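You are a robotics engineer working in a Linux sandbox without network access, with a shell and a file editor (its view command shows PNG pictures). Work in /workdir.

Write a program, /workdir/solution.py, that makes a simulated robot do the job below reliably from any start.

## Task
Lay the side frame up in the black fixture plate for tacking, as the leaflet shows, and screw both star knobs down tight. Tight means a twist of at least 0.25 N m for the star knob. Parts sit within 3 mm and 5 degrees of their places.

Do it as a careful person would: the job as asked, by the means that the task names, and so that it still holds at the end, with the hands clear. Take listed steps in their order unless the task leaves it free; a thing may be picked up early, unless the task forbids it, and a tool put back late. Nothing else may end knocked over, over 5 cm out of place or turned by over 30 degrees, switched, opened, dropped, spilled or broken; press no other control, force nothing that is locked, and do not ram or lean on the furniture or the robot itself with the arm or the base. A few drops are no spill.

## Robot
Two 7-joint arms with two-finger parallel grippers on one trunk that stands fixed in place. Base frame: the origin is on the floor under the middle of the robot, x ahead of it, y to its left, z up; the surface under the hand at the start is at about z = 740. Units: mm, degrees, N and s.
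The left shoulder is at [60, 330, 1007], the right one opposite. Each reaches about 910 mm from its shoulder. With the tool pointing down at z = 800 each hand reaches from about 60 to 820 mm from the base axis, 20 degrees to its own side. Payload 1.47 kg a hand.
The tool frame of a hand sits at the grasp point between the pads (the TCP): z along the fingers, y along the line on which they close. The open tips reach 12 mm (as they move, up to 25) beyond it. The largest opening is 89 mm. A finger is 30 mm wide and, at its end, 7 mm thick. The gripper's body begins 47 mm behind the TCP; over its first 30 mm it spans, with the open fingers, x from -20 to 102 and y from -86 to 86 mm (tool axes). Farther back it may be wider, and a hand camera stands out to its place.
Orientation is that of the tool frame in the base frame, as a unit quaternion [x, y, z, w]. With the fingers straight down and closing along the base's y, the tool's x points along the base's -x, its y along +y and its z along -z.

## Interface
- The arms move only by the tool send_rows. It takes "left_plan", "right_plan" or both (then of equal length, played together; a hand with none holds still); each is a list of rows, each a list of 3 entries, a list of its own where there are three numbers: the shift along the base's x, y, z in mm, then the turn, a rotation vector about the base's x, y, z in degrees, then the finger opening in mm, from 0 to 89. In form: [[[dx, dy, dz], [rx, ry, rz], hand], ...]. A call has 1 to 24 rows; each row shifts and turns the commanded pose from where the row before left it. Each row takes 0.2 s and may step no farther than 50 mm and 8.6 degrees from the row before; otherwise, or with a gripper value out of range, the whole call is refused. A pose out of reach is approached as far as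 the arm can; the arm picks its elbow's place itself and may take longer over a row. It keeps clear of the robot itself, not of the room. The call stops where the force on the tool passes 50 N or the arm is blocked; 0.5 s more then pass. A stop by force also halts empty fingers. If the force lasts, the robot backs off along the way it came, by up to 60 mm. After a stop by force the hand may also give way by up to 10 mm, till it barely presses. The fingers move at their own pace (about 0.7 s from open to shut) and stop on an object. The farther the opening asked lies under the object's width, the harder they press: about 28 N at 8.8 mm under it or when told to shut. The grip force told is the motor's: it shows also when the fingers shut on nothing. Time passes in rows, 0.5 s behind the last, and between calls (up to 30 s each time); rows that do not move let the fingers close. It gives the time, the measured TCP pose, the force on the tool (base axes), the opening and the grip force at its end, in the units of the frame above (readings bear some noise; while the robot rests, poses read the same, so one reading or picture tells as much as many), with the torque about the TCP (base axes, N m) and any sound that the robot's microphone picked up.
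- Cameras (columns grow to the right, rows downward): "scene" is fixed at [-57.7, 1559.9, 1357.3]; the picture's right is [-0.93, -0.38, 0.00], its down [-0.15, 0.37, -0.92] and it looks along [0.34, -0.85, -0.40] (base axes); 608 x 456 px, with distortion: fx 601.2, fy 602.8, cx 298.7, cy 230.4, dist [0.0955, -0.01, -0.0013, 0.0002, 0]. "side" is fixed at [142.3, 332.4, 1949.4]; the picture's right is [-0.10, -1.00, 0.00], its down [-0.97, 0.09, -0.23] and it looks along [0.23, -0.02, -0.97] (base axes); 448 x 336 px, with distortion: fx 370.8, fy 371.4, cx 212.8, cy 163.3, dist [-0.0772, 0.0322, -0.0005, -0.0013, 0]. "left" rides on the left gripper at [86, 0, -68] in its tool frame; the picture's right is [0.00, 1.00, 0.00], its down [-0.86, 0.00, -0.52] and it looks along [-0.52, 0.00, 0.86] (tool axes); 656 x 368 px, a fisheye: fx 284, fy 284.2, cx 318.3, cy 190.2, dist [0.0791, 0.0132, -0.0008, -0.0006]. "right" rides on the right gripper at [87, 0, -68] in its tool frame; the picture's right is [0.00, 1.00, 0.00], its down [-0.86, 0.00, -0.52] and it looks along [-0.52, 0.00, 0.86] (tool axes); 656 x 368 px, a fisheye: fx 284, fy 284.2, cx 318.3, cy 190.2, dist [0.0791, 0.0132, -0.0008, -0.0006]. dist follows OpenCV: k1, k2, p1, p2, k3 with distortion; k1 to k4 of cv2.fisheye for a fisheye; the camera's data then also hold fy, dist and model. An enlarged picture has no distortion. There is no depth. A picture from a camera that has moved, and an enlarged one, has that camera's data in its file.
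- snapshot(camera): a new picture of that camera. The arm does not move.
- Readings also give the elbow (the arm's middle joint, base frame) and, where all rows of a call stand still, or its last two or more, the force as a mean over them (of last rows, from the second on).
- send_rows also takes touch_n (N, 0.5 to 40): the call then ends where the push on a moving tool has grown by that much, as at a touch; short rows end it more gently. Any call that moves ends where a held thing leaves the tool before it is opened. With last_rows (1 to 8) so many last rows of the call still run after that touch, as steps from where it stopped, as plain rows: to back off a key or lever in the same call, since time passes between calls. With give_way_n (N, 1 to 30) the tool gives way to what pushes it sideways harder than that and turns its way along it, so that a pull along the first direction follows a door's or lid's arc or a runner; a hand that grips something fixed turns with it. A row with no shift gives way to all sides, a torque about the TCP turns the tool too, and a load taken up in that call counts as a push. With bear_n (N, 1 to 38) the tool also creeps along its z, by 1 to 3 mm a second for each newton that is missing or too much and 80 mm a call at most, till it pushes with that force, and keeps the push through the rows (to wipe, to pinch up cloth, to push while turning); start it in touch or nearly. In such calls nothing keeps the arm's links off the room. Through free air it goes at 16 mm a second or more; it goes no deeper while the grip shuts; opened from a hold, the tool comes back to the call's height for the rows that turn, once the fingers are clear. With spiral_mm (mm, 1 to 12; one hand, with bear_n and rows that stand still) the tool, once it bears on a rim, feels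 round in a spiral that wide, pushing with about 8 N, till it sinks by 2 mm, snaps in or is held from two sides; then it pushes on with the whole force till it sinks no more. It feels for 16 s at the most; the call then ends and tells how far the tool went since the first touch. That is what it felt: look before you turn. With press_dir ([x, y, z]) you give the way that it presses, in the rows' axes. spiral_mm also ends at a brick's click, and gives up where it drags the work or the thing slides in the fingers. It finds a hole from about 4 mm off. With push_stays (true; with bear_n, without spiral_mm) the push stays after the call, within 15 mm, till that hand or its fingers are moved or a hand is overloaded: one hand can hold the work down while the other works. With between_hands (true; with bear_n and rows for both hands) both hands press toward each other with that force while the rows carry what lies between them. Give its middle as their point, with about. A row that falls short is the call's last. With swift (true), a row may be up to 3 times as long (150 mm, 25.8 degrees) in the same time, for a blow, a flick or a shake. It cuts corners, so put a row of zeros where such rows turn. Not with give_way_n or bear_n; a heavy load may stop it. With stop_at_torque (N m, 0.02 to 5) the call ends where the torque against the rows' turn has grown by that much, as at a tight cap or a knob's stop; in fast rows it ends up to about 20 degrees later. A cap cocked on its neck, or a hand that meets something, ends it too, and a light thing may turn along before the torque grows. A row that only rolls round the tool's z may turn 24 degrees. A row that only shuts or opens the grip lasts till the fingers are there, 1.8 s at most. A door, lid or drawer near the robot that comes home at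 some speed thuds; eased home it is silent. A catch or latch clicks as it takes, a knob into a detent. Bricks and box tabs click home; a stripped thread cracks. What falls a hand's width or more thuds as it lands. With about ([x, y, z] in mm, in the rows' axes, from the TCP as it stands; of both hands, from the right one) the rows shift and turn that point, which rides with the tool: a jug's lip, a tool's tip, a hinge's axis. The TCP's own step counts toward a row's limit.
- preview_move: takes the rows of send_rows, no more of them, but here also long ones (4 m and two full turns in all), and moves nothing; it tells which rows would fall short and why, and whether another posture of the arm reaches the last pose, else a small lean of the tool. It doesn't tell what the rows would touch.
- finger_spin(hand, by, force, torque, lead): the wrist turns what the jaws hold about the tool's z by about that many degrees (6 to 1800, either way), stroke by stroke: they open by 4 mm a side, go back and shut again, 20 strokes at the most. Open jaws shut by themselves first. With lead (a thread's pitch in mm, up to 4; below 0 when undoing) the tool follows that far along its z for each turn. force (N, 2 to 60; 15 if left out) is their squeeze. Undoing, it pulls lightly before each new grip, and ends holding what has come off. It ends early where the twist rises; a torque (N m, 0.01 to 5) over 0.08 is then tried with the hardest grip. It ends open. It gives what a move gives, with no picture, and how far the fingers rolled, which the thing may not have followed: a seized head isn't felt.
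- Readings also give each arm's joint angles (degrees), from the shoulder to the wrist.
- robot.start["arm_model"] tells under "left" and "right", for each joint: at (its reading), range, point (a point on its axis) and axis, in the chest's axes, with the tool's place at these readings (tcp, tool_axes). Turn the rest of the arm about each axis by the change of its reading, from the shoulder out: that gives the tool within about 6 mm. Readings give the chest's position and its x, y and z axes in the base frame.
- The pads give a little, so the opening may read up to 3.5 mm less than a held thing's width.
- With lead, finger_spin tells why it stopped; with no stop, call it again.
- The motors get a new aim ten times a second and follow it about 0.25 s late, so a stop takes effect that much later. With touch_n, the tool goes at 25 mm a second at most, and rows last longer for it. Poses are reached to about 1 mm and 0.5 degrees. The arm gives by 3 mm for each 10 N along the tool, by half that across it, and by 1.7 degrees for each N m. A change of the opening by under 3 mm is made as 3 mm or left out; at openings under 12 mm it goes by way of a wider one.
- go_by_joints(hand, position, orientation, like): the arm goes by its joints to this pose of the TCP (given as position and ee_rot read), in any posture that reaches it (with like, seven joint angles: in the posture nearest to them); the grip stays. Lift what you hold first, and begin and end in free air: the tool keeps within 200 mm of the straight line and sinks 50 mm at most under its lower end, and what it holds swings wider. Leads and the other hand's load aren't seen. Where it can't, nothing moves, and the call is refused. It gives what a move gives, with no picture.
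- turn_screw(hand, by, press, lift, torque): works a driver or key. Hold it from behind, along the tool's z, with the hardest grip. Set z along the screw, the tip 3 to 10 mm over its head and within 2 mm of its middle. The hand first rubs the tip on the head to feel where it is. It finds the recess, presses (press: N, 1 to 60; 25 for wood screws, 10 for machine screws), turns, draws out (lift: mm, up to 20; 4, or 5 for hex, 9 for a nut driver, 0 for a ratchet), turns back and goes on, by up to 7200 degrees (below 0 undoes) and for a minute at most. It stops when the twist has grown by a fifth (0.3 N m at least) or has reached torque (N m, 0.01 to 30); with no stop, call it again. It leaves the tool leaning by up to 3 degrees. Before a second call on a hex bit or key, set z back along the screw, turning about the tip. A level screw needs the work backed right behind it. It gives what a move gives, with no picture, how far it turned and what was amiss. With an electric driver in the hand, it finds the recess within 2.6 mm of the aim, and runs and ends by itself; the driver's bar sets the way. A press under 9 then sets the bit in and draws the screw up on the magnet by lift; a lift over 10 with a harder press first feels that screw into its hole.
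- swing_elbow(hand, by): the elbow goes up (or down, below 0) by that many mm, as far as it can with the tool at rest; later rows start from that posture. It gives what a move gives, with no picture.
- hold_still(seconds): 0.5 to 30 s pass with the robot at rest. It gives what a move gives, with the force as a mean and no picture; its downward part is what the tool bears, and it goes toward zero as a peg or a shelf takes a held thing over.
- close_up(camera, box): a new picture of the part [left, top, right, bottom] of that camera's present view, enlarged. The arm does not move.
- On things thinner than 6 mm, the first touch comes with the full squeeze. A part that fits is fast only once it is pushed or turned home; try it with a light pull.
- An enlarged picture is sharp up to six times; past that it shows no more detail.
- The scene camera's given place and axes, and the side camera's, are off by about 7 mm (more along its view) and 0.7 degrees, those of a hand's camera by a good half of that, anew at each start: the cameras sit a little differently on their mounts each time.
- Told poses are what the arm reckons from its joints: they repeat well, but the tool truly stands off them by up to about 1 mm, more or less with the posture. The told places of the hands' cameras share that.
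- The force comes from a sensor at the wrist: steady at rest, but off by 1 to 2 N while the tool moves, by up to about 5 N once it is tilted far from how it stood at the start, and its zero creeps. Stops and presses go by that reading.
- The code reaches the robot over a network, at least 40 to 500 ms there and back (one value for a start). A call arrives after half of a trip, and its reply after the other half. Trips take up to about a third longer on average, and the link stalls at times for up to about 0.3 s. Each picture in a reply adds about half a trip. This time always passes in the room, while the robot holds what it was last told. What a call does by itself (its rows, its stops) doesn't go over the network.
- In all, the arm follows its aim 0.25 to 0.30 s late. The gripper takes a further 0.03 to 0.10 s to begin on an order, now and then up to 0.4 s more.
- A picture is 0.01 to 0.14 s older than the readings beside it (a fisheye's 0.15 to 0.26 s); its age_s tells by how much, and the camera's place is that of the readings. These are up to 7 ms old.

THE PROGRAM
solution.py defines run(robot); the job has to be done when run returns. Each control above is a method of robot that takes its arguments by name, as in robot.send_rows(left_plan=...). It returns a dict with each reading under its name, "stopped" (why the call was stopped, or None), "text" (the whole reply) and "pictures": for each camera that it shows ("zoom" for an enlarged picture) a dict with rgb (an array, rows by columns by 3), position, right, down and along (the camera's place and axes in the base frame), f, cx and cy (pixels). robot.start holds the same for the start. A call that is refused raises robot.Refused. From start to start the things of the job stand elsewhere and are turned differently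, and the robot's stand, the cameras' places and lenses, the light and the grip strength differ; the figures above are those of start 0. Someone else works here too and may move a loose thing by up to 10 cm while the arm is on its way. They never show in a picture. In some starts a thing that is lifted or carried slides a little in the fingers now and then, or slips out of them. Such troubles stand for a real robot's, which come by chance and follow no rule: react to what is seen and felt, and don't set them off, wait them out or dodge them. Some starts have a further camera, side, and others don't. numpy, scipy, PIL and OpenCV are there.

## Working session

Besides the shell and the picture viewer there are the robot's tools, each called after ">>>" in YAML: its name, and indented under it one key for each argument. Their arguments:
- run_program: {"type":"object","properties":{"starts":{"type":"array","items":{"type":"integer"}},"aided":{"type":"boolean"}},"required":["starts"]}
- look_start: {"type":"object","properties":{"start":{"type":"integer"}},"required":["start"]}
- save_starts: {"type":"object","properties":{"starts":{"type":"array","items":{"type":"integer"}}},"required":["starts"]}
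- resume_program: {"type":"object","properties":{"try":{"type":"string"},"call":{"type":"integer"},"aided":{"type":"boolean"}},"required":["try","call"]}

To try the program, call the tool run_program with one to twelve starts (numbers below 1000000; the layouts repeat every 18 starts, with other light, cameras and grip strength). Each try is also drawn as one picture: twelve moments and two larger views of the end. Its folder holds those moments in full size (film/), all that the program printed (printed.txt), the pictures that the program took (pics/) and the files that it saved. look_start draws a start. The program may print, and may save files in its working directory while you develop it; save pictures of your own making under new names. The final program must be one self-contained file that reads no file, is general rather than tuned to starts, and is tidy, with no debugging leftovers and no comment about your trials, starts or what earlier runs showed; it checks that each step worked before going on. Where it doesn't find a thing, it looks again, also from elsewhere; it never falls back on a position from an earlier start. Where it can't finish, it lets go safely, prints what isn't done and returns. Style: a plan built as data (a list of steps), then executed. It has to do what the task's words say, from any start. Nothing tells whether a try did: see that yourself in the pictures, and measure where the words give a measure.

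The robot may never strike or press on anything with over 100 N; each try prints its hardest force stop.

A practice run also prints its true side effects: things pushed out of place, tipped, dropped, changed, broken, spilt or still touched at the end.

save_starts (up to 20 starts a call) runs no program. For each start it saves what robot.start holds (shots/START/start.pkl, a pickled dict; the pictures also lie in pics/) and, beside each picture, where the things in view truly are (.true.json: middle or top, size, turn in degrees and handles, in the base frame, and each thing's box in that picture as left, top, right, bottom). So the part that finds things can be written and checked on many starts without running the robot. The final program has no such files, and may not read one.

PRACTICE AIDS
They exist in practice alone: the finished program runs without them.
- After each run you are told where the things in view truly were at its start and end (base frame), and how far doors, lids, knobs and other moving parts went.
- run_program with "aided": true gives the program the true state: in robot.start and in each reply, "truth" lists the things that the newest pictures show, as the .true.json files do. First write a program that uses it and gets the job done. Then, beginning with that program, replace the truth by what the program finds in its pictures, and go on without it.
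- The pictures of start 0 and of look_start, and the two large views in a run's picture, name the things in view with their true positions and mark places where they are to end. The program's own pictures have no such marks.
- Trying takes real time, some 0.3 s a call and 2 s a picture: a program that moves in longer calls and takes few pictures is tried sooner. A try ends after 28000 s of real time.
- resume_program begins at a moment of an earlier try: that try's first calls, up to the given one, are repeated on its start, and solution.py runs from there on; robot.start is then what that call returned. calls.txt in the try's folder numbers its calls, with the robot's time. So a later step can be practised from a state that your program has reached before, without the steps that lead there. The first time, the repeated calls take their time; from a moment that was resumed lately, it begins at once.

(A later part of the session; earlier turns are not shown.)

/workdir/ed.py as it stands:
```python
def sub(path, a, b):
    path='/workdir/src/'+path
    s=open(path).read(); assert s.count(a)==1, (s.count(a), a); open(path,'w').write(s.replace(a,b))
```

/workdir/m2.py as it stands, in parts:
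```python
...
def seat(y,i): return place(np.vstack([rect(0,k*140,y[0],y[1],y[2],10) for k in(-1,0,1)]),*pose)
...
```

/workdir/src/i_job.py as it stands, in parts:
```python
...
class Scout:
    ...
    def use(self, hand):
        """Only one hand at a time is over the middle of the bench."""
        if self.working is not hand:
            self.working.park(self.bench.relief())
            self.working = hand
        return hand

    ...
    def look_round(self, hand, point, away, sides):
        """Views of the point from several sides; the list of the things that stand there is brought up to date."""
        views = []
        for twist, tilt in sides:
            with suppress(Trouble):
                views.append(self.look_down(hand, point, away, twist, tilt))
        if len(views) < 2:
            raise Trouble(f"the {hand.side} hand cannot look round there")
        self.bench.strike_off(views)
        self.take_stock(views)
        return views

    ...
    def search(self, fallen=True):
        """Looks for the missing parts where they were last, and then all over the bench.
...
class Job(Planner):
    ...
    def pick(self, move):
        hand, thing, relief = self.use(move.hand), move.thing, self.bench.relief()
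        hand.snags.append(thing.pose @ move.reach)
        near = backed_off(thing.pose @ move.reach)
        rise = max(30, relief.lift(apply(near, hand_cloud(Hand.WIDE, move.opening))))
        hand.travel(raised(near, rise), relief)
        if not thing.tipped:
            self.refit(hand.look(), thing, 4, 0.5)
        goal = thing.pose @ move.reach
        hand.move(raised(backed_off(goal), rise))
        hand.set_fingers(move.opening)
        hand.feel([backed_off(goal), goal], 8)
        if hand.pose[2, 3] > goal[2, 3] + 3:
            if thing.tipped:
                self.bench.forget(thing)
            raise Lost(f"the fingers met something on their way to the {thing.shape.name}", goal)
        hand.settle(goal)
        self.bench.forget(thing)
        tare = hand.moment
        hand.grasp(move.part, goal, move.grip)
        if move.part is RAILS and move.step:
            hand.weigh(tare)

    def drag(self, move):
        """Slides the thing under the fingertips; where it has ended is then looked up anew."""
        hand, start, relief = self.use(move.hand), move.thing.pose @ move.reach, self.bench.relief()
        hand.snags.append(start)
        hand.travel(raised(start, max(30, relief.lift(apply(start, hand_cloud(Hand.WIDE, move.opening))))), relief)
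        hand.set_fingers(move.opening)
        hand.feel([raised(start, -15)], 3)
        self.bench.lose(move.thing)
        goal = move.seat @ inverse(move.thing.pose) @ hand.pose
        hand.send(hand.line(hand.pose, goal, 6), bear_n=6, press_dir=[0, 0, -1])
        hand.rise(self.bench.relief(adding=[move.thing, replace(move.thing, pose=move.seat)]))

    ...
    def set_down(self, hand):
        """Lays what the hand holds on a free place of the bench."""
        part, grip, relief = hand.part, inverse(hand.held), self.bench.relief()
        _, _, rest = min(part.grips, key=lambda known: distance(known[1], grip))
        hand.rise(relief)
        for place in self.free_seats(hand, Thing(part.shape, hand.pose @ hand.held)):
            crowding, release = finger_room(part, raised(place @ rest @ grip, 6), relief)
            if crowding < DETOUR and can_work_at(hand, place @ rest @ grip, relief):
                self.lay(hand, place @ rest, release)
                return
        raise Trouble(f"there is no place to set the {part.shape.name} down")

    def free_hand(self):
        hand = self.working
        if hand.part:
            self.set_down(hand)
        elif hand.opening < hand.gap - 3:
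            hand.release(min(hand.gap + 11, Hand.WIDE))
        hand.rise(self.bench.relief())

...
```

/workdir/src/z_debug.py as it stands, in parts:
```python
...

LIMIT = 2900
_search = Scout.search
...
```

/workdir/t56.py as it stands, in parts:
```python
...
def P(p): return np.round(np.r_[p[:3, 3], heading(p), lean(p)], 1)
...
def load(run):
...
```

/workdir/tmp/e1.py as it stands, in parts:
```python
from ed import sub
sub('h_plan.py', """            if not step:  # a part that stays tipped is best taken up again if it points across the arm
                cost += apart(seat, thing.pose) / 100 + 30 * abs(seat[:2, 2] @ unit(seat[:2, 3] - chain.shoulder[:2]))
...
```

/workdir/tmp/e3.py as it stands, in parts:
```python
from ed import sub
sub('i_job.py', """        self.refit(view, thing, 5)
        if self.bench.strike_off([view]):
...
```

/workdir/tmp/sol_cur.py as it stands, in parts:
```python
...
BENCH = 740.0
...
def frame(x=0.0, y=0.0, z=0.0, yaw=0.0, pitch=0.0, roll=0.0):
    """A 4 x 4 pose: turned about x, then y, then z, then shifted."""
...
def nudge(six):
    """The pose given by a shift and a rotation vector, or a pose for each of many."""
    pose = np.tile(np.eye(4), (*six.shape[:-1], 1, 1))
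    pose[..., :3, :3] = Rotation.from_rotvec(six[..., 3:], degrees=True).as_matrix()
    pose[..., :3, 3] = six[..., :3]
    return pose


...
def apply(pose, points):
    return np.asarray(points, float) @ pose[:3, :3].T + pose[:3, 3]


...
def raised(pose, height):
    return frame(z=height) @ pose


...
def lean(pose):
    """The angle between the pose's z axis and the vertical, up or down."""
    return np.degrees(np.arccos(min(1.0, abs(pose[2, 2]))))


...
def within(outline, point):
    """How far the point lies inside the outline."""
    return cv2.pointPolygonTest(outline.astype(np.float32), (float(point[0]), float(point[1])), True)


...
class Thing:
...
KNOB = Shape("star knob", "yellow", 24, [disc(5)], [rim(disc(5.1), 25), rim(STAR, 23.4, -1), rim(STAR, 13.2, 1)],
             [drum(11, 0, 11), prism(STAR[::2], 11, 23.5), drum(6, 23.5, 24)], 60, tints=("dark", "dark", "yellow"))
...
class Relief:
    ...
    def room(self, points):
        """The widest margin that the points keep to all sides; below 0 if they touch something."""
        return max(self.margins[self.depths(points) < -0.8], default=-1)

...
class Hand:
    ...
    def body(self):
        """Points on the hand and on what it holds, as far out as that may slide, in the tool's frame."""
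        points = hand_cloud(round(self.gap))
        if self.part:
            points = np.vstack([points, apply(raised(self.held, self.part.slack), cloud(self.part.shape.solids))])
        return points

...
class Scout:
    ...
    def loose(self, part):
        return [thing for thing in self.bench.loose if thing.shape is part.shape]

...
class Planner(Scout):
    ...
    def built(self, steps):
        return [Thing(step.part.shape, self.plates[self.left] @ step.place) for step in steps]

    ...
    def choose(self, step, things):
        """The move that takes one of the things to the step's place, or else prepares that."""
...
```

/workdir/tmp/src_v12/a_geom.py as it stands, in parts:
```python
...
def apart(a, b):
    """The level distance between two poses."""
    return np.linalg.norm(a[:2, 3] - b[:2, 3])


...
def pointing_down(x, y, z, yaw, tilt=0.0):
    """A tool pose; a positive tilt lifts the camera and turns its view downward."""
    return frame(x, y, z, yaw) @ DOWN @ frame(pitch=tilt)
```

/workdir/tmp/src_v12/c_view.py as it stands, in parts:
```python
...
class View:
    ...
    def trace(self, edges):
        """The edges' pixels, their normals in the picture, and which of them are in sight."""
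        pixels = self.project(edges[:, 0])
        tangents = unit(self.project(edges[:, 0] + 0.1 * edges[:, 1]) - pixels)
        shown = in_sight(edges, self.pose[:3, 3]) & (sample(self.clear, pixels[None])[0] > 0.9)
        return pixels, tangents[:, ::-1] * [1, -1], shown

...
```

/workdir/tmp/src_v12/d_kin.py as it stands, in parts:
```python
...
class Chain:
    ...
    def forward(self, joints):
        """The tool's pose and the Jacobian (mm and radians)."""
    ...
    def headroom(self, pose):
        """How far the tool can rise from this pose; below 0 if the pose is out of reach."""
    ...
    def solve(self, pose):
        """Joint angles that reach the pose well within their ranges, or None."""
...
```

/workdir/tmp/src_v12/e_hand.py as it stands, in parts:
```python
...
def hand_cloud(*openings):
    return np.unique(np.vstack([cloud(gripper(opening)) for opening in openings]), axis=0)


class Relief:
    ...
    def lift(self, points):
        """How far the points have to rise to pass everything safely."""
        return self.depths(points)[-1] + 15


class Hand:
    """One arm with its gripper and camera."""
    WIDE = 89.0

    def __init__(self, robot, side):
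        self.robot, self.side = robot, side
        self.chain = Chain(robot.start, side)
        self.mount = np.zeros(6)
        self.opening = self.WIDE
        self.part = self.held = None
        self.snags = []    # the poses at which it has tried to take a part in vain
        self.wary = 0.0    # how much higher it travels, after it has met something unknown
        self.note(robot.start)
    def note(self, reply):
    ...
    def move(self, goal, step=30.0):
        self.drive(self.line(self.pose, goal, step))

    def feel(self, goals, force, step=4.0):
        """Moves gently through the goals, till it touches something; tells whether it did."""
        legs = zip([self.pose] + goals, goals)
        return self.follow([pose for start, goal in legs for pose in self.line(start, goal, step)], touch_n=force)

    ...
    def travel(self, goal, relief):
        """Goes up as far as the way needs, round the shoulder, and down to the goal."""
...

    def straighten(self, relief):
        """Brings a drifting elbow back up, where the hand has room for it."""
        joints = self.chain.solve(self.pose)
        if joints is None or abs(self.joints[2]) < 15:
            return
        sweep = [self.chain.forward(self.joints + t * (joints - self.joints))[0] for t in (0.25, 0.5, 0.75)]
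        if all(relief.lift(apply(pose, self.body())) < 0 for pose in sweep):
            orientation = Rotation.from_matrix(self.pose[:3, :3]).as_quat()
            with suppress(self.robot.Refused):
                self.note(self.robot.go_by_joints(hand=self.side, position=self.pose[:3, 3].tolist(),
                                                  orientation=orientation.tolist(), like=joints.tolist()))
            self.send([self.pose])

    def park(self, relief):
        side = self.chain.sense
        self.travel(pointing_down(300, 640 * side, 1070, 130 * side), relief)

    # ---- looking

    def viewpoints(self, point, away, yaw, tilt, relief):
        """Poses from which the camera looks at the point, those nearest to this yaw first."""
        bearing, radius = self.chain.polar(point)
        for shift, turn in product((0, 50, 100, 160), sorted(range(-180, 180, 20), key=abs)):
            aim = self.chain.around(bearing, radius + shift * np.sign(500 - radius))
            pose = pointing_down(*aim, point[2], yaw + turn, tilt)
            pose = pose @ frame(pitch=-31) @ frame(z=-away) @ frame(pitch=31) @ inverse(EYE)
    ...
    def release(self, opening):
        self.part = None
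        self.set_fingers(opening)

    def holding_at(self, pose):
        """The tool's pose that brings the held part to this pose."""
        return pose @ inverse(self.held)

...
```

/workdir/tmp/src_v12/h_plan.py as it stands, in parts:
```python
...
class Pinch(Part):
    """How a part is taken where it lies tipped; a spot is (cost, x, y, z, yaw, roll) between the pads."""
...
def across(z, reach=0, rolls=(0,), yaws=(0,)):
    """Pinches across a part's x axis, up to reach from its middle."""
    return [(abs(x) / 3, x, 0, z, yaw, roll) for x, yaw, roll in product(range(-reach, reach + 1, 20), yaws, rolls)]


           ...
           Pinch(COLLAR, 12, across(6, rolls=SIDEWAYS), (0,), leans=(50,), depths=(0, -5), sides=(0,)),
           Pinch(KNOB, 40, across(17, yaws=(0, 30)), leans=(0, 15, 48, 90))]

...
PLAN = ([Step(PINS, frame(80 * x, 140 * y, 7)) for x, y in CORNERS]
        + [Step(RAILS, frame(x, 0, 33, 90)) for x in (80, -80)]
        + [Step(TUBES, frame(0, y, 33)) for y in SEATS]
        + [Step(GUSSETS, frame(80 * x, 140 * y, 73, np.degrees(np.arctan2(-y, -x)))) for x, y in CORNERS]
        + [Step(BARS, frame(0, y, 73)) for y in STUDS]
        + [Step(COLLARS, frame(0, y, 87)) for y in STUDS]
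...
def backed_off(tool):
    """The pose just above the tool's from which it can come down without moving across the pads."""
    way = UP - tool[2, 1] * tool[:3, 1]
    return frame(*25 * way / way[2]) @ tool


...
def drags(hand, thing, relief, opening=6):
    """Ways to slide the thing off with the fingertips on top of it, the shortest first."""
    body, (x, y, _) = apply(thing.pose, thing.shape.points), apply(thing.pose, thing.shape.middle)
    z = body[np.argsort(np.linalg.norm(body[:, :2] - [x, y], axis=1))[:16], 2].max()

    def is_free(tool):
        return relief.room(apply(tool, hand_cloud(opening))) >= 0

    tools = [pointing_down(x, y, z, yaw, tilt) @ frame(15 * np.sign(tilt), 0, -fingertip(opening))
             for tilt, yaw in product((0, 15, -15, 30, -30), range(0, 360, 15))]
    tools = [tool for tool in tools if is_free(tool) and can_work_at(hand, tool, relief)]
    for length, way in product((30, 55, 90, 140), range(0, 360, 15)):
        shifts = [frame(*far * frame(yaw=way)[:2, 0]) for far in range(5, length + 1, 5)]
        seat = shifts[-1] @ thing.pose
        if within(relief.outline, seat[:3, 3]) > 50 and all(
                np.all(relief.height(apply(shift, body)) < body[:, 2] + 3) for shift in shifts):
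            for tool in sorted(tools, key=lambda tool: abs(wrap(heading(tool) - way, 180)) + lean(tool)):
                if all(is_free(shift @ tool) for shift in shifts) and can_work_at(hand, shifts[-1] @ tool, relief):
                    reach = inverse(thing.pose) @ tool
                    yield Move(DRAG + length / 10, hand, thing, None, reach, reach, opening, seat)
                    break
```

```bash
cd /workdir && cat t56.py; for r in 049_start153 049_start154 049_start155 049_start157 049_start152; do python3 - $r <<'EOF'
import sys,re
L=open(f'/workdir/runs/{sys.argv[1]}/trace.txt').read().split('\n'); last=''
for i,line in enumerate(L):
    if 'MOVE' in line or 'STEP' in line: last=line[:60]
    k=re.search(r'\. ([lr]) \[(.*?)\] J \[(.*?)\]',line)
    if k and abs(int(k.group(3).split()[2]))>75: print(sys.argv[1][-3:], re.sub(' +',' ',line.split(' F ')[0]), '<', last[-45:])
EOF
done | awk 'NR<=45'
```

```text
import sys, pickle, numpy as np, time
sys.path.insert(0,'tmp')
import importlib
S = importlib.import_module('sol_cur')
from sol_cur import *
np.set_printoptions(precision=1, suppress=True, linewidth=200)
def P(p): return np.round(np.r_[p[:3, 3], heading(p), lean(p)], 1)
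shapes = {v.name: v for v in vars(S).values() if isinstance(v, Shape)}
class R:
    class Refused(Exception): pass
def load(run):
    b = pickle.load(open(f'runs/{run}/bench.pkl','rb'))
    r = R(); r.start = b['start']
    j = Job(r)
    j.bench.fixed = [Thing(shapes[n], p) for n,p in b['fixed']]
    j.bench.loose = [Thing(shapes[n], p) for n,p in b['loose']]
    j.bench.outline = b['outline']
    j.plates = dict(zip(j.hands, b['plates']))
    return j
if __name__ == '__main__':
    j = load('044_start144')
    print(j.bench.outline.T)
    for t in j.bench.fixed + j.bench.loose: print(t.shape.name, P(t.pose))
    j.bench.loose = [t for t in j.bench.loose if t.shape is not RAIL]
    j.bench.loose.append(Thing(RAIL, frame(414,725,BENCH,-1)))
    for x,y,h in ((475.8,914.3,0.1),(625.5,675.9,30.1),(413,864.9,28.1)):
        pose = frame(x,y,760,h) @ frame(roll=90)
        t = Thing(RAIL, pose, tipped=True)
        j.bench.loose.append(t)
        seats = j.free_seats(j.left, t)
        print('at', P(pose), 'seats', len(seats))
        relief = j.bench.relief(without=[t])
        pk = list(islice(picks(j.left, t, relief), 400))
        print(len(pk), [(round(m.cost,1), round(lean(m.seat))) for m in pk[:30]])
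        for m in pk:
            if 30 < lean(m.seat) < 60:
                ok = []
                for s in seats:
                    tool = s @ m.seat @ m.grip
                    ok.append((j.left.chain.headroom(tool) > 130, finger_room(m.part, tool, relief)[0] < np.inf, can_work_at(j.left, tool, relief)))
                ok = np.array(ok)
                print('  right', round(m.cost,1), P(t.pose@m.reach), ok.sum(0), ok.all(1).sum())
        m = j.aside_move(t); print('move', m.cost, P(t.pose@m.reach), P(m.seat@m.grip))
        j.bench.loose.remove(t)
153 [233|98] . l [390.4 91.8 821.8 32.1 2.6] J [-49 38 87 138 -54 54 -72] < in left ASIDE 44.6 pick [662.4 189.4 771.3  8
153 [237|99] . l [327.9 99.7 808.8 0. 40.1] J [-62 22 112 162 -99 49 -47] < in left ASIDE 44.6 pick [662.4 189.4 771.3  8
153 [240|100] . l [328.6 100.2 772.8 -0. 40. ] J [ -34 9 84 160 -105 39 -34] < in left ASIDE 44.6 pick [662.4 189.4 771.3  8
153 [242|101] . l [327.9 99.9 772.7 -0.1 40.1] J [ -34 9 84 160 -105 39 -34] < in left ASIDE 44.6 pick [662.4 189.4 771.3  8
153 [244|102] . l [328. 100.4 867.4 -0.2 39.9] J [-72 39 126 164 -88 60 -62] < in left ASIDE 44.6 pick [662.4 189.4 771.3  8
153 [245|103] . l [328. 100.3 867.3 -0.2 39.9] J [-72 39 126 163 -88 60 -62] < in left ASIDE 44.6 pick [662.4 189.4 771.3  8
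153 [256|104] . l [334.2 134.8 869.2 115.2 31. ] J [-98 63 105 167 -73 36 6] < in left ASIDE 44.6 pick [662.4 189.4 771.3  8
153 [258|105] . l [334. 134.8 869.2 115.2 31. ] J [-98 63 105 168 -73 36 6] < in left ASIDE 44.6 pick [662.4 189.4 771.3  8
153 [262|107] . l [348.9 99.9 864. 134.7 0.3] J [-64 38 105 143 -44 58 27] < pin left direct 0.1 pick [349.5  99.5 802.8 1
153 [263|109] . l [349.4 98.6 864.2 135.2 0.3] J [-64 38 105 143 -44 58 28] < pin left direct 0.1 pick [349.5  99.5 802.8 1
153 [264|110] . l [349.8 99.1 864.1 135.1 0.3] J [-64 38 105 143 -44 58 28] < pin left direct 0.1 pick [349.5  99.5 802.8 1
153 [268|111] . l [350.2 99.1 803. 135.1 0.3] J [-54 33 89 146 -50 46 30] < pin left direct 0.1 pick [349.5  99.5 802.8 1
153 [269|112] . l [349.1 99.7 803.3 135.1 0.4] J [-54 33 90 146 -50 46 30] < pin left direct 0.1 pick [349.5  99.5 802.8 1
153 [270|113] . l [350.4 99.1 803.1 135.2 0.4] J [-53 34 89 145 -50 47 30] < pin left direct 0.1 pick [349.5  99.5 802.8 1
153 [271|114] . l [349.2 98.8 803.3 135.1 0.4] J [-53 34 89 145 -50 47 30] < pin left direct 0.1 pick [349.5  99.5 802.8 1
153 [272|115] . l [349.2 99.8 803.1 135. 0.3] J [-54 34 89 145 -50 46 30] < pin left direct 0.1 pick [349.5  99.5 802.8 1
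153 [274|116] . l [349.3 100.1 836.5 135. 0.3] J [-60 35 99 144 -46 52 28] < pin left direct 0.1 pick [349.5  99.5 802.8 1
153 [280|117] . l [584. 289.3 869.4 164.7 0.2] J [-58 45 76 109 -49 67 21] < pin left direct 0.1 pick [349.5  99.5 802.8 1
153 [282|118] . l [584. 289.2 867.7 165.2 0.2] J [-58 45 76 109 -49 66 22] < pin left direct 0.1 pick [349.5  99.5 802.8 1
153 [294|123] . l [584.2 288.9 872. 165.2 0.2] J [-58 45 76 109 -48 67 21] < pin left direct 0.1 pick [349.5  99.5 802.8 1
153 [296|124] . l [565.5 294.9 872.3 165.3 19.9] J [-79 40 84 131 -62 39 30] < pin left direct 0.1 pick [349.5  99.5 802.8 1
153 [297|125] . l [565.3 294.8 872.2 165.3 19.9] J [-79 40 84 131 -62 39 30] < pin left direct 0.1 pick [349.5  99.5 802.8 1
153 [443|194] . l [566.3 665. 965.5 177.2 31.2] J [ 81 -27 -113 112 -8 32 -37] < [432|192] STEP rail (80, 0)
154 [1199|580] . l [454.6 138.6 899.9 -60.3 0.3] J [-66 -30 86 128 36 61 119] <  star knob left direct 1.6 pick [ 324.9  450.
154 [1201|581] . l [455.3 139.1 887.6 -59.9 0.3] J [-68 -31 88 128 36 58 119] <  star knob left direct 1.6 pick [ 324.9  450.
154 [1203|582] . l [455.2 138.4 876.9 -59.9 0.3] J [-70 -31 90 129 37 57 118] <  star knob left direct 1.6 pick [ 324.9  450.
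154 [1206|583] . l [455.2 137.9 875.5 60. 0.4] J [-89 -4 114 131 5 48 -98] <  star knob left direct 1.6 pick [ 324.9  450.
154 [1208|584] . l [455.2 137.9 875.5 59.7 0.5] J [-89 -4 114 131 5 48 -98] <  star knob left direct 1.6 pick [ 324.9  450.
154 [1209|585] . l [455.6 138.8 875.8 60.3 0.4] J [-89 -4 114 131 5 48 -98] <  star knob left direct 1.6 pick [ 324.9  450.
154 [1212|586] . l [456. 140.1 875.2 -59.3 0.3] J [-70 -37 89 128 44 61 114] <  star knob left direct 1.6 pick [ 324.9  450.
154 [1213|587] . l [455.2 138.2 875.9 -59.6 0.2] J [-70 -37 89 128 44 61 114] <  star knob left direct 1.6 pick [ 324.9  450.
154 [1214|588] . l [455.1 138.3 875.9 -59.6 0.2] J [-70 -37 89 128 44 61 114] <  star knob left direct 1.6 pick [ 324.9  450.
154 [1217|589] . l [455. 137.8 874.9 60. 0.3] J [-88 -4 114 132 5 47 -98] <  star knob left direct 1.6 pick [ 324.9  450.
154 [1218|590] . l [455.9 138.3 874.6 60.5 0.3] J [-88 -4 114 131 5 47 -98] <  star knob left direct 1.6 pick [ 324.9  450.
154 [1221|591] . l [456. 138.3 874.2 -59.5 0.4] J [-70 -36 90 129 43 60 115] <  star knob left direct 1.6 pick [ 324.9  450.
154 [1222|592] . l [455.3 138.7 874.3 -59.7 0.3] J [-70 -36 90 129 43 60 114] <  star knob left direct 1.6 pick [ 324.9  450.
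154 [1223|593] . l [455. 138.4 874.4 -59.7 0.3] J [-70 -36 90 129 43 60 114] <  star knob left direct 1.6 pick [ 324.9  450.
154 [1227|594] . l [454.7 137.8 873.4 60.3 0.4] J [-89 -3 114 132 4 46 -97] <  star knob left direct 1.6 pick [ 324.9  450.
154 [1229|595] . l [455.4 138. 874.7 60.3 0.1] J [-89 -4 114 131 4 47 -97] <  star knob left direct 1.6 pick [ 324.9  450.
154 [1232|596] . l [455. 138.5 874.6 -59.3 0.3] J [-70 -36 90 129 42 59 115] <  star knob left direct 1.6 pick [ 324.9  450.
154 [1233|597] . l [455.1 138.3 874.8 -59.5 0.1] J [-70 -36 90 129 42 59 115] <  star knob left direct 1.6 pick [ 324.9  450.
154 [1236|598] . l [454.9 137.9 873.7 60.2 0.3] J [-90 -4 116 132 5 47 -98] <  star knob left direct 1.6 pick [ 324.9  450.
154 [1238|599] . l [454.9 137.9 873.7 60. 0.3] J [-90 -4 116 132 5 47 -98] <  star knob left direct 1.6 pick [ 324.9  450.
154 [1241|600] . l [455.1 137.6 872.9 -59.3 0.3] J [-71 -37 90 129 44 60 114] <  star knob left direct 1.6 pick [ 324.9  450.
154 [1242|601] . l [455.4 139.6 872.7 -59.5 0.3] J [-71 -36 90 129 44 60 114] <  star knob left direct 1.6 pick [ 324.9  450.
```

```bash
cd /workdir && ./build.sh final >/dev/null && cp solution.py tmp/sol_cur.py && cat > t61.py <<'EOF'
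import sys, glob, re
from multiprocessing import Pool
from t56 import *
runs = {}
for f in sorted(glob.glob('runs/04[2-9]*/bench.pkl')):
    n = int(re.search(r'start(\d+)', f).group(1)); r = f.split('/')[1]
    try:
        j = load(r)
        if len(j.bench.loose) == 19 and all(lean(t.pose) < 1 for t in j.bench.loose): runs[n % 18] = r
    except Exception as e: pass
def rest(x, y, yaw, roll, rng, spin=None):
    spin = rng.choice([0, 60]) + 0 if spin is None else spin
    pose = frame(x, y, 0, yaw) @ frame(roll=roll) @ frame(yaw=spin)
    pose = nudge(np.r_[0, 0, 0, rng.normal(size=3) * 2.5] * [0,0,0,1,1,1]) @ frame(-x, -y) @ pose
    pose = frame(x, y) @ pose
    return raised(pose, BENCH - apply(pose, KNOB.points)[:, 2].min() + rng.uniform(-1, 0.3))
def case(a):
    lay, k = a
    j = load(runs[lay]); rng = np.random.default_rng(100*lay + k)
    j.bench.fixed += j.built(PLAN[:18])
    knobs = [t for t in j.bench.loose if t.shape is KNOB]; j.bench.loose = []
    relief = j.bench.relief()
    for _ in range(4000):
        s = rng.uniform(0, 1); c = knobs[k % 2].pose[:2, 3] * s + (1 - s) * j.plates[j.left][:2, 3] + rng.normal(size=2) * 40
        pose = rest(*c, rng.uniform(0, 360), 180, rng)
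        if relief.room(apply(pose, KNOB.points) + [0, 0, 3]) >= 0 and within(j.bench.outline, pose[:3, 3]) > 15: break
    t = Thing(KNOB, pose, tipped=True); j.bench.loose.append(t); log = []
    for n in range(8):
        m = j.choose(PLAN[18], [t])
        if not m: return lay, k, P(pose), log + ['none']
        slant = np.degrees(np.arccos(m.seat[2, 2]))
        log.append(f"{m.hand.side[0]}{'%.0f' % slant if m.part else 'drag'}:{m.cost:.0f}")
        if m.part and slant < 30: return lay, k, P(pose), log
        yaw = np.degrees(np.arctan2(m.seat[0, 2], -m.seat[1, 2]))
        t.pose = rest(*m.seat[:2, 3], yaw, 90 if slant > 70 else 52, rng) if m.part else m.seat
    return lay, k, P(pose), log + ['LOOP']
if __name__ == '__main__':
    t0 = time.time()
    with Pool(2) as p:
        res = p.map(case, [(l, k) for l in list(runs)[::2] for k in range(2)], 1)
    for r in res: print(r[0], r[2][:2], *r[3])
    print(sum(r[3][-1] not in ('none', 'LOOP') for r in res), len(res), time.time() - t0)
EOF
cat > /tmp/e4.py <<'EOF'
from ed import sub
f='h_plan.py'
sub(f,'''    body, (x, y, _) = apply(thing.pose, thing.shape.points), apply(thing.pose, thing.shape.middle)
    z = body[np.argsort(np.linalg.norm(body[:, :2] - [x, y], axis=1))[:16], 2].max()
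''','''    body, (x, y, z) = apply(thing.pose, thing.shape.points), apply(thing.pose, thing.shape.middle)
    z = body[np.argsort(np.linalg.norm(body[:, :2] - [x, y], axis=1))[:16], 2].max(initial=z)
''')
sub(f,'''Pinch(KNOB, 40, across(17, yaws=(0, 30)), leans=(0, 15, 48, 90))]''','''Pinch(KNOB, 40, across(17, yaws=(0, 30)) + [(6, 0, 0, 14.5, yaw, 0) for yaw in (0, 30)],
                 leans=(0, 15, 48, 90, 104))]''')
EOF
timeout 280 python3 t61.py | tail -20; PYTHONPATH=. python3 /tmp/e4.py && ./build.sh final >/dev/null && cp solution.py tmp/sol_cur.py && timeout 280 python3 t61.py
```

```text
3 [524.9  18.2] l90:93 l48:47 l0:27
3 [392.7 255.1] none
5 [407.5 187.4] r90:112 l48:46 l0:27
5 [414.9 -29.5] none
7 [260.7 376.1] none
7 [246.6 139.1] r90:97 l0:37
9 [288.4 316.3] r90:97 l15:37
9 [297.7 -40.1] r90:95 r0:40
11 [313.2 371. ] ldrag:193 r90:98 l48:46 l15:32
11 [251.2 -35.3] l90:89 l48:45 l0:26
13 [489.2  51.1] l90:87 l15:42
13 [408.4 401.9] none
2 [313.7 295.6] none
2 [258.9  38.9] l90:88 l0:36
9 14 56.12763452529907
3 [524.9  18.2] l90:93 l48:47 l0:27
3 [392.7 255.1] l104:93 l15:37
5 [407.5 187.4] r90:109 l48:46 l0:27
5 [414.9 -29.5] l90:101 l48:47 l0:27
7 [260.7 376.1] l104:101 l15:41
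7 [246.6 139.1] l104:93 l0:37
9 [288.4 316.3] l104:93 l0:32
9 [297.7 -40.1] l104:93 l15:37
11 [313.2 371. ] l104:96 l0:38
11 [251.2 -35.3] l90:89 l48:45 l0:26
13 [489.2  51.1] l90:87 l15:42
13 [408.4 401.9] r90:111 r0:40
2 [313.7 295.6] ldrag:201 l104:95 l15:44
2 [258.9  38.9] l90:88 l0:36
14 14 146.57204055786133
```

```bash
cd /workdir && cat > t62.py <<'EOF'
from t56 import *
import glob,re
j = load('049_start153'); res=[]
for f in glob.glob('runs/04[5-9]*/trace.txt'):
    last=None
    for line in open(f):
        k=re.search(r'\. ([lr]) \[(.*?)\] J \[(.*?)\]',line)
        if not k: continue
        J=np.array(list(map(float,k.group(3).split())))
        if abs(J[2])>60 and (last is None or np.abs(J-last).max()>20):
            last=J; h=j.left if k.group(1)=='l' else j.right
            pose=h.chain.forward(J)[0]; G=h.chain.solve(pose)
            if G is None: res.append((abs(J[2]),np.nan,np.nan)); continue
            pts=hand_cloud(89)
            sw=[h.chain.forward(J+t*(G-J))[0] for t in np.linspace(0,1,11)]
            res.append((abs(J[2]), apply(pose,pts)[:,2].min()-min(apply(s,pts)[:,2].min() for s in sw), max(apart(s,pose) for s in sw)))
res=np.array(res); print(len(res), np.isnan(res[:,1]).sum())
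for a,b in ((60,80),(80,100),(100,120),(120,180)):
    r=res[(res[:,0]>=a)&(res[:,0]<b)]; print(a,len(r),'sink',np.nanpercentile(r[:,1],[50,90,100]),'side',np.nanpercentile(r[:,2],[50,90,100]))
EOF
python3 t62.py
```

```text
238 1
60 102 sink [  3.7  71.8 147.6] side [ 9.5 36.7 95.7]
80 46 sink [  0.   48.1 136.1] side [ 21.   95.1 162.3]
100 54 sink [  0.  110.1 210. ] side [ 27.7  78.  184.4]
120 36 sink [  0.  100.3 209.3] side [ 16.7  20.  105.7]
```

```bash
cd /workdir && cat > /tmp/e5.py <<'EOF'
from ed import sub
f='e_hand.py'
s=open('src/'+f).read()
a=s.index('    def straighten('); b=s.index('    # ---- looking')
s=s[:a]+'''    def straighten(self, relief, drift=15):
        """Brings the elbow back up if it has drifted by this much; if it is far off, the hand rises to make room."""
        start = self.pose
        while abs(self.joints[2]) > drift and (joints := self.chain.solve(self.pose)) is not None:
            sweep = [self.chain.forward(self.joints + t * (joints - self.joints))[0] for t in (0.25, 0.5, 0.75)]
            if all(relief.lift(apply(pose, self.body())) < 0 for pose in sweep):
                orientation = Rotation.from_matrix(self.pose[:3, :3]).as_quat()
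                with suppress(self.robot.Refused):
                    self.note(self.robot.go_by_joints(hand=self.side, position=self.pose[:3, 3].tolist(),
                                                      orientation=orientation.tolist(), like=joints.tolist()))
                break
            if abs(self.joints[2]) < self.FAR_OFF or self.chain.headroom(self.pose) < 100:
                break
            self.move(raised(self.pose, 70))
        if self.pose is not start:
            self.move(start)

    def hover(self, tool, opening, relief):
        """Goes to where it can open the fingers above this pose; tells how high that is."""
        height = max(30, relief.lift(apply(tool, hand_cloud(self.WIDE, opening))))
        self.travel(raised(tool, height), relief)
        self.straighten(relief, self.FAR_OFF)
        return height

    def park(self, relief):
        side = self.chain.sense
        self.travel(pointing_down(300, 640 * side, 1070, 130 * side), relief)

'''+s[b:]
open('src/'+f,'w').write(s)
sub(f,'''    WIDE = 89.0
''','''    WIDE = 89.0
    FAR_OFF = 60  # the drift of the third joint from which the arm may fall short
''')
sub(f,'''    def holding_at(self''','''    def let_down(self):
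        """Lowers what it holds till that bears on something, and lets go."""
        if self.part and self.feel([raised(self.pose, BENCH - self.pose[2, 3])], 5):
            self.release(self.part.width + 11)

    def holding_at(self''')
f='i_job.py'
sub(f,'''        near = backed_off(thing.pose @ move.reach)
        rise = max(30, relief.lift(apply(near, hand_cloud(Hand.WIDE, move.opening))))
        hand.travel(raised(near, rise), relief)
''','''        rise = hand.hover(backed_off(thing.pose @ move.reach), move.opening, relief)
''')
sub(f,'''        hand, start, relief = self.use(move.hand), move.thing.pose @ move.reach, self.bench.relief()
        hand.snags.append(start)
        hand.travel(raised(start, max(30, relief.lift(apply(start, hand_cloud(Hand.WIDE, move.opening))))), relief)
''','''        hand, start = self.use(move.hand), move.thing.pose @ move.reach
        hand.snags.append(start)
        hand.hover(start, move.opening, self.bench.relief())
''')
sub(f,'''        hand.rise(relief)
        for place in''','''        hand.rise(relief)
        hand.straighten(relief, Hand.FAR_OFF)
        for place in''')
sub(f,'''        with suppress(Trouble):
            self.free_hand()
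        with suppress(Trouble):
            self.working.park(self.bench.relief())
''','''        for action in (self.free_hand, self.working.let_down, lambda: self.working.park(self.bench.relief())):
            with suppress(Trouble):
                action()
''')
EOF
PYTHONPATH=. python3 /tmp/e5.py && ./build.sh final && python3 lint.py; ./tr.sh 049_start156 296 520 150 | grep -v "FIND\|FAST\|SPOT.*None\|SHORT" | head -60
```

```text
1999 /workdir/solution.py
unused run
unused top run
[694|303] INJECTED cross tube [555.6 184.2 908. 175.2 0.4]
[694|303] TROUBLE the cross tube was dropped for a test
[713|314] SPOT cross tube [55, 56, 57] [555.6 76.2 830. ]
[729|322] ANY cross tube [58, 59, 60, 61] spot [555.6 76.2 830. ] sure 0.36 mid [556.31 60.77 812.01] z [-0.36 -0.11 0.93] truth None None None
[729|322] ANY cross tube [58, 59, 60, 61] spot [555.6 76.2 830. ] sure 0.37 mid [556.37 60.64 812. ] z [-0.34 -0.12 0.93] truth None None None
[729|322] TIPPED cross tube [563.3 63. 793.4 0.6 21.4] z [-0.34 -0.12 0.93] [58, 59, 60, 61]
[729|322] MOVE cross tube left ASIDE 25.4 pick [549.5 58.2 830.6 -179.4 21.4] 51 put [550. 500. 780. -90. 0.] 51
[789|339] FIT refit TUBE view 62 d [-0.46 -0.49 0. 0. 0. 0.09] sup [0.93 1. ]
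[789|339] MOVE cross tube left direct 0.8 pick [412. -47.7 784. 178.3 0. ] 51 put [556. 340.4 817. 180. 0. ] 51
[793|341] FIT refit TUBE view 63 d [-0.26 -0.39 0. 0. 0. -0.16] sup [0.92 1. ]
[824|358] STEP cross tube (0, 0)
[837|362] FIT refit TUBE view 65 d [1.21 -1.28 0. 0. 0. -0.05] sup [0.97 1. ]
[837|362] MOVE cross tube left direct 7.0 pick [402.6 -280.5 788. 66. 0. ] 51 put [556. 200.4 821. 180. 0. ] 51
[841|364] FIT refit TUBE view 66 d [0.22 0.34 0. 0. 0. -0.08] sup [0.96 1. ]
[867|377] LOWER cross tube False off [0.42 -0.33 34.9 -0.23 0.23 -0.32]
[868|378] BEARS [0. 0.02 0. ]
[875|384] LOWER cross tube False off [-0.28 0.15 37.7 0.23 0. -0.32]
[876|385] BEARS [0.16 -0.06 0. ]
[880|388] LOWER cross tube False off [0.31 0.16 40.1 -0.11 -0.11 -0.21]
[882|389] BEARS [0. 0.05 0. ]
[888|394] LOWER cross tube False off [0.61 -1.04 41.3 -0.11 -0.11 -0.21]
[889|395] BEARS [0.12 0.01 -0. ]
[891|396] TROUBLE the cross tube did not go home
[919|408] MOVE cross tube left ASIDE 6.1 pick [557.9 198.7 821. 180. 0. ] 51 put [-0. 0. 48. -0. 0.] 0.0
[925|410] FIT refit TUBE view 68 d [2.54 -2.49 0. 0. 0. 0.04] sup [0.36 1. ]
[925|410] TROUBLE the cross tube is no longer where it was
[930|414] MOVE cross tube left ASIDE 10.2 pick [532.3 201.3 819.6 180. 12. ] 51 put [23.9 0. 46.6 -0. 12. ] 0.0
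[932|416] FIT refit TUBE view 70 d [-0.16 -2.08 0. 0. 0. -1.08] sup [0.4 1. ]
[943|423] TROUBLE the fingers did not shut on the cross tube
[947|427] MOVE cross tube left ASIDE 12.1 pick [559.5 201.1 825. 179.8 24. ] 51 put [-3.7 0. 52. -0. 24. ] 0.0
[951|429] FIT refit TUBE view 72 d [3.79 3.31 0. 0. 0. 0.1 ] sup [0.43 1. ]
[959|433] TROUBLE the fingers did not shut on the cross tube
[964|437] MOVE cross tube left ASIDE 13.6 pick [532. 201.3 819.6 -0.1 12. ] 51 put [-23.9 0. 46.6 -0. 12. ] 0.0
[972|440] FIT refit TUBE view 74 d [-2.29 2.44 0. 0. 0. -0.27] sup [0.39 1. ]
[972|440] TROUBLE the cross tube is no longer where it was
[986|449] TROUBLE the cross tube is not in its place
[998|452] FIT refit TUBE view 78 d [0.32 -0.67 0. 0. 0. -0.08] sup [0.94 1. ]
[998|452] MOVE cross tube left direct 6.7 pick [400.3 -50.7 788. 179.9 0. ] 51 put [556. 200.4 821. 180. 0. ] 51
[1002|454] FIT refit TUBE view 79 d [-0.67 -0.21 0. 0. 0. -0.11] sup [0.96 1. ]
[1033|471] STEP cross tube (0, -140)
[1043|475] FIT refit TUBE view 81 d [4.6 0.21 0. 0. 0. 0.3 ] sup [0.93 1. ]
[1043|475] MOVE cross tube left direct 1.0 pick [550.2 495.4 784. -89.7 0. ] 51 put [555.9 60.4 817. 180. 0. ] 51
[1046|477] FIT refit TUBE view 82 d [-1.73 0.25 0. 0. 0. -0.04] sup [0.81 1. ]
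[1082|497] STEP gusset (80, 140)
[1092|501] FIT refit GUSSET view 84 d [0.18 0.8 0. 0. 0. 0.21] sup [0.79 1. ]
[1092|501] MOVE gusset left direct 6.1 pick [604.9 447.4 770.1 -109. 0. ] 15 put [613.5 317.8 843.1 -45. 0. ] 15
[1095|503] FIT refit GUSSET view 85 d [-0.33 0.15 0. 0. 0. 0. ] sup [0.92 1. ]
[1121|516] STEP gusset (80, -140)
[1132|519] FIT refit GUSSET view 87 d [-0.46 -0.32 0. 0. 0. 0.24] sup [0.84 1. ]
[1132|519] MOVE gusset left direct 3.0 pick [386.3 195.5 770.1 97.4 0. ] 15 put [613.4 82.9 843.1 -135. 0. ] 15
```

```bash
cd /workdir && sed -i 's/^DROP = {.*/DROP = {"pin": 0.06, "clamp bar": 0.05, "collar": 0.15, "star knob": 0.45}/; s/^LIMIT = 2900/LIMIT = 2300/' src/z_debug.py && ./build.sh && cp -r src tmp/src_v13
```

```text
2212 /workdir/solution.py
```

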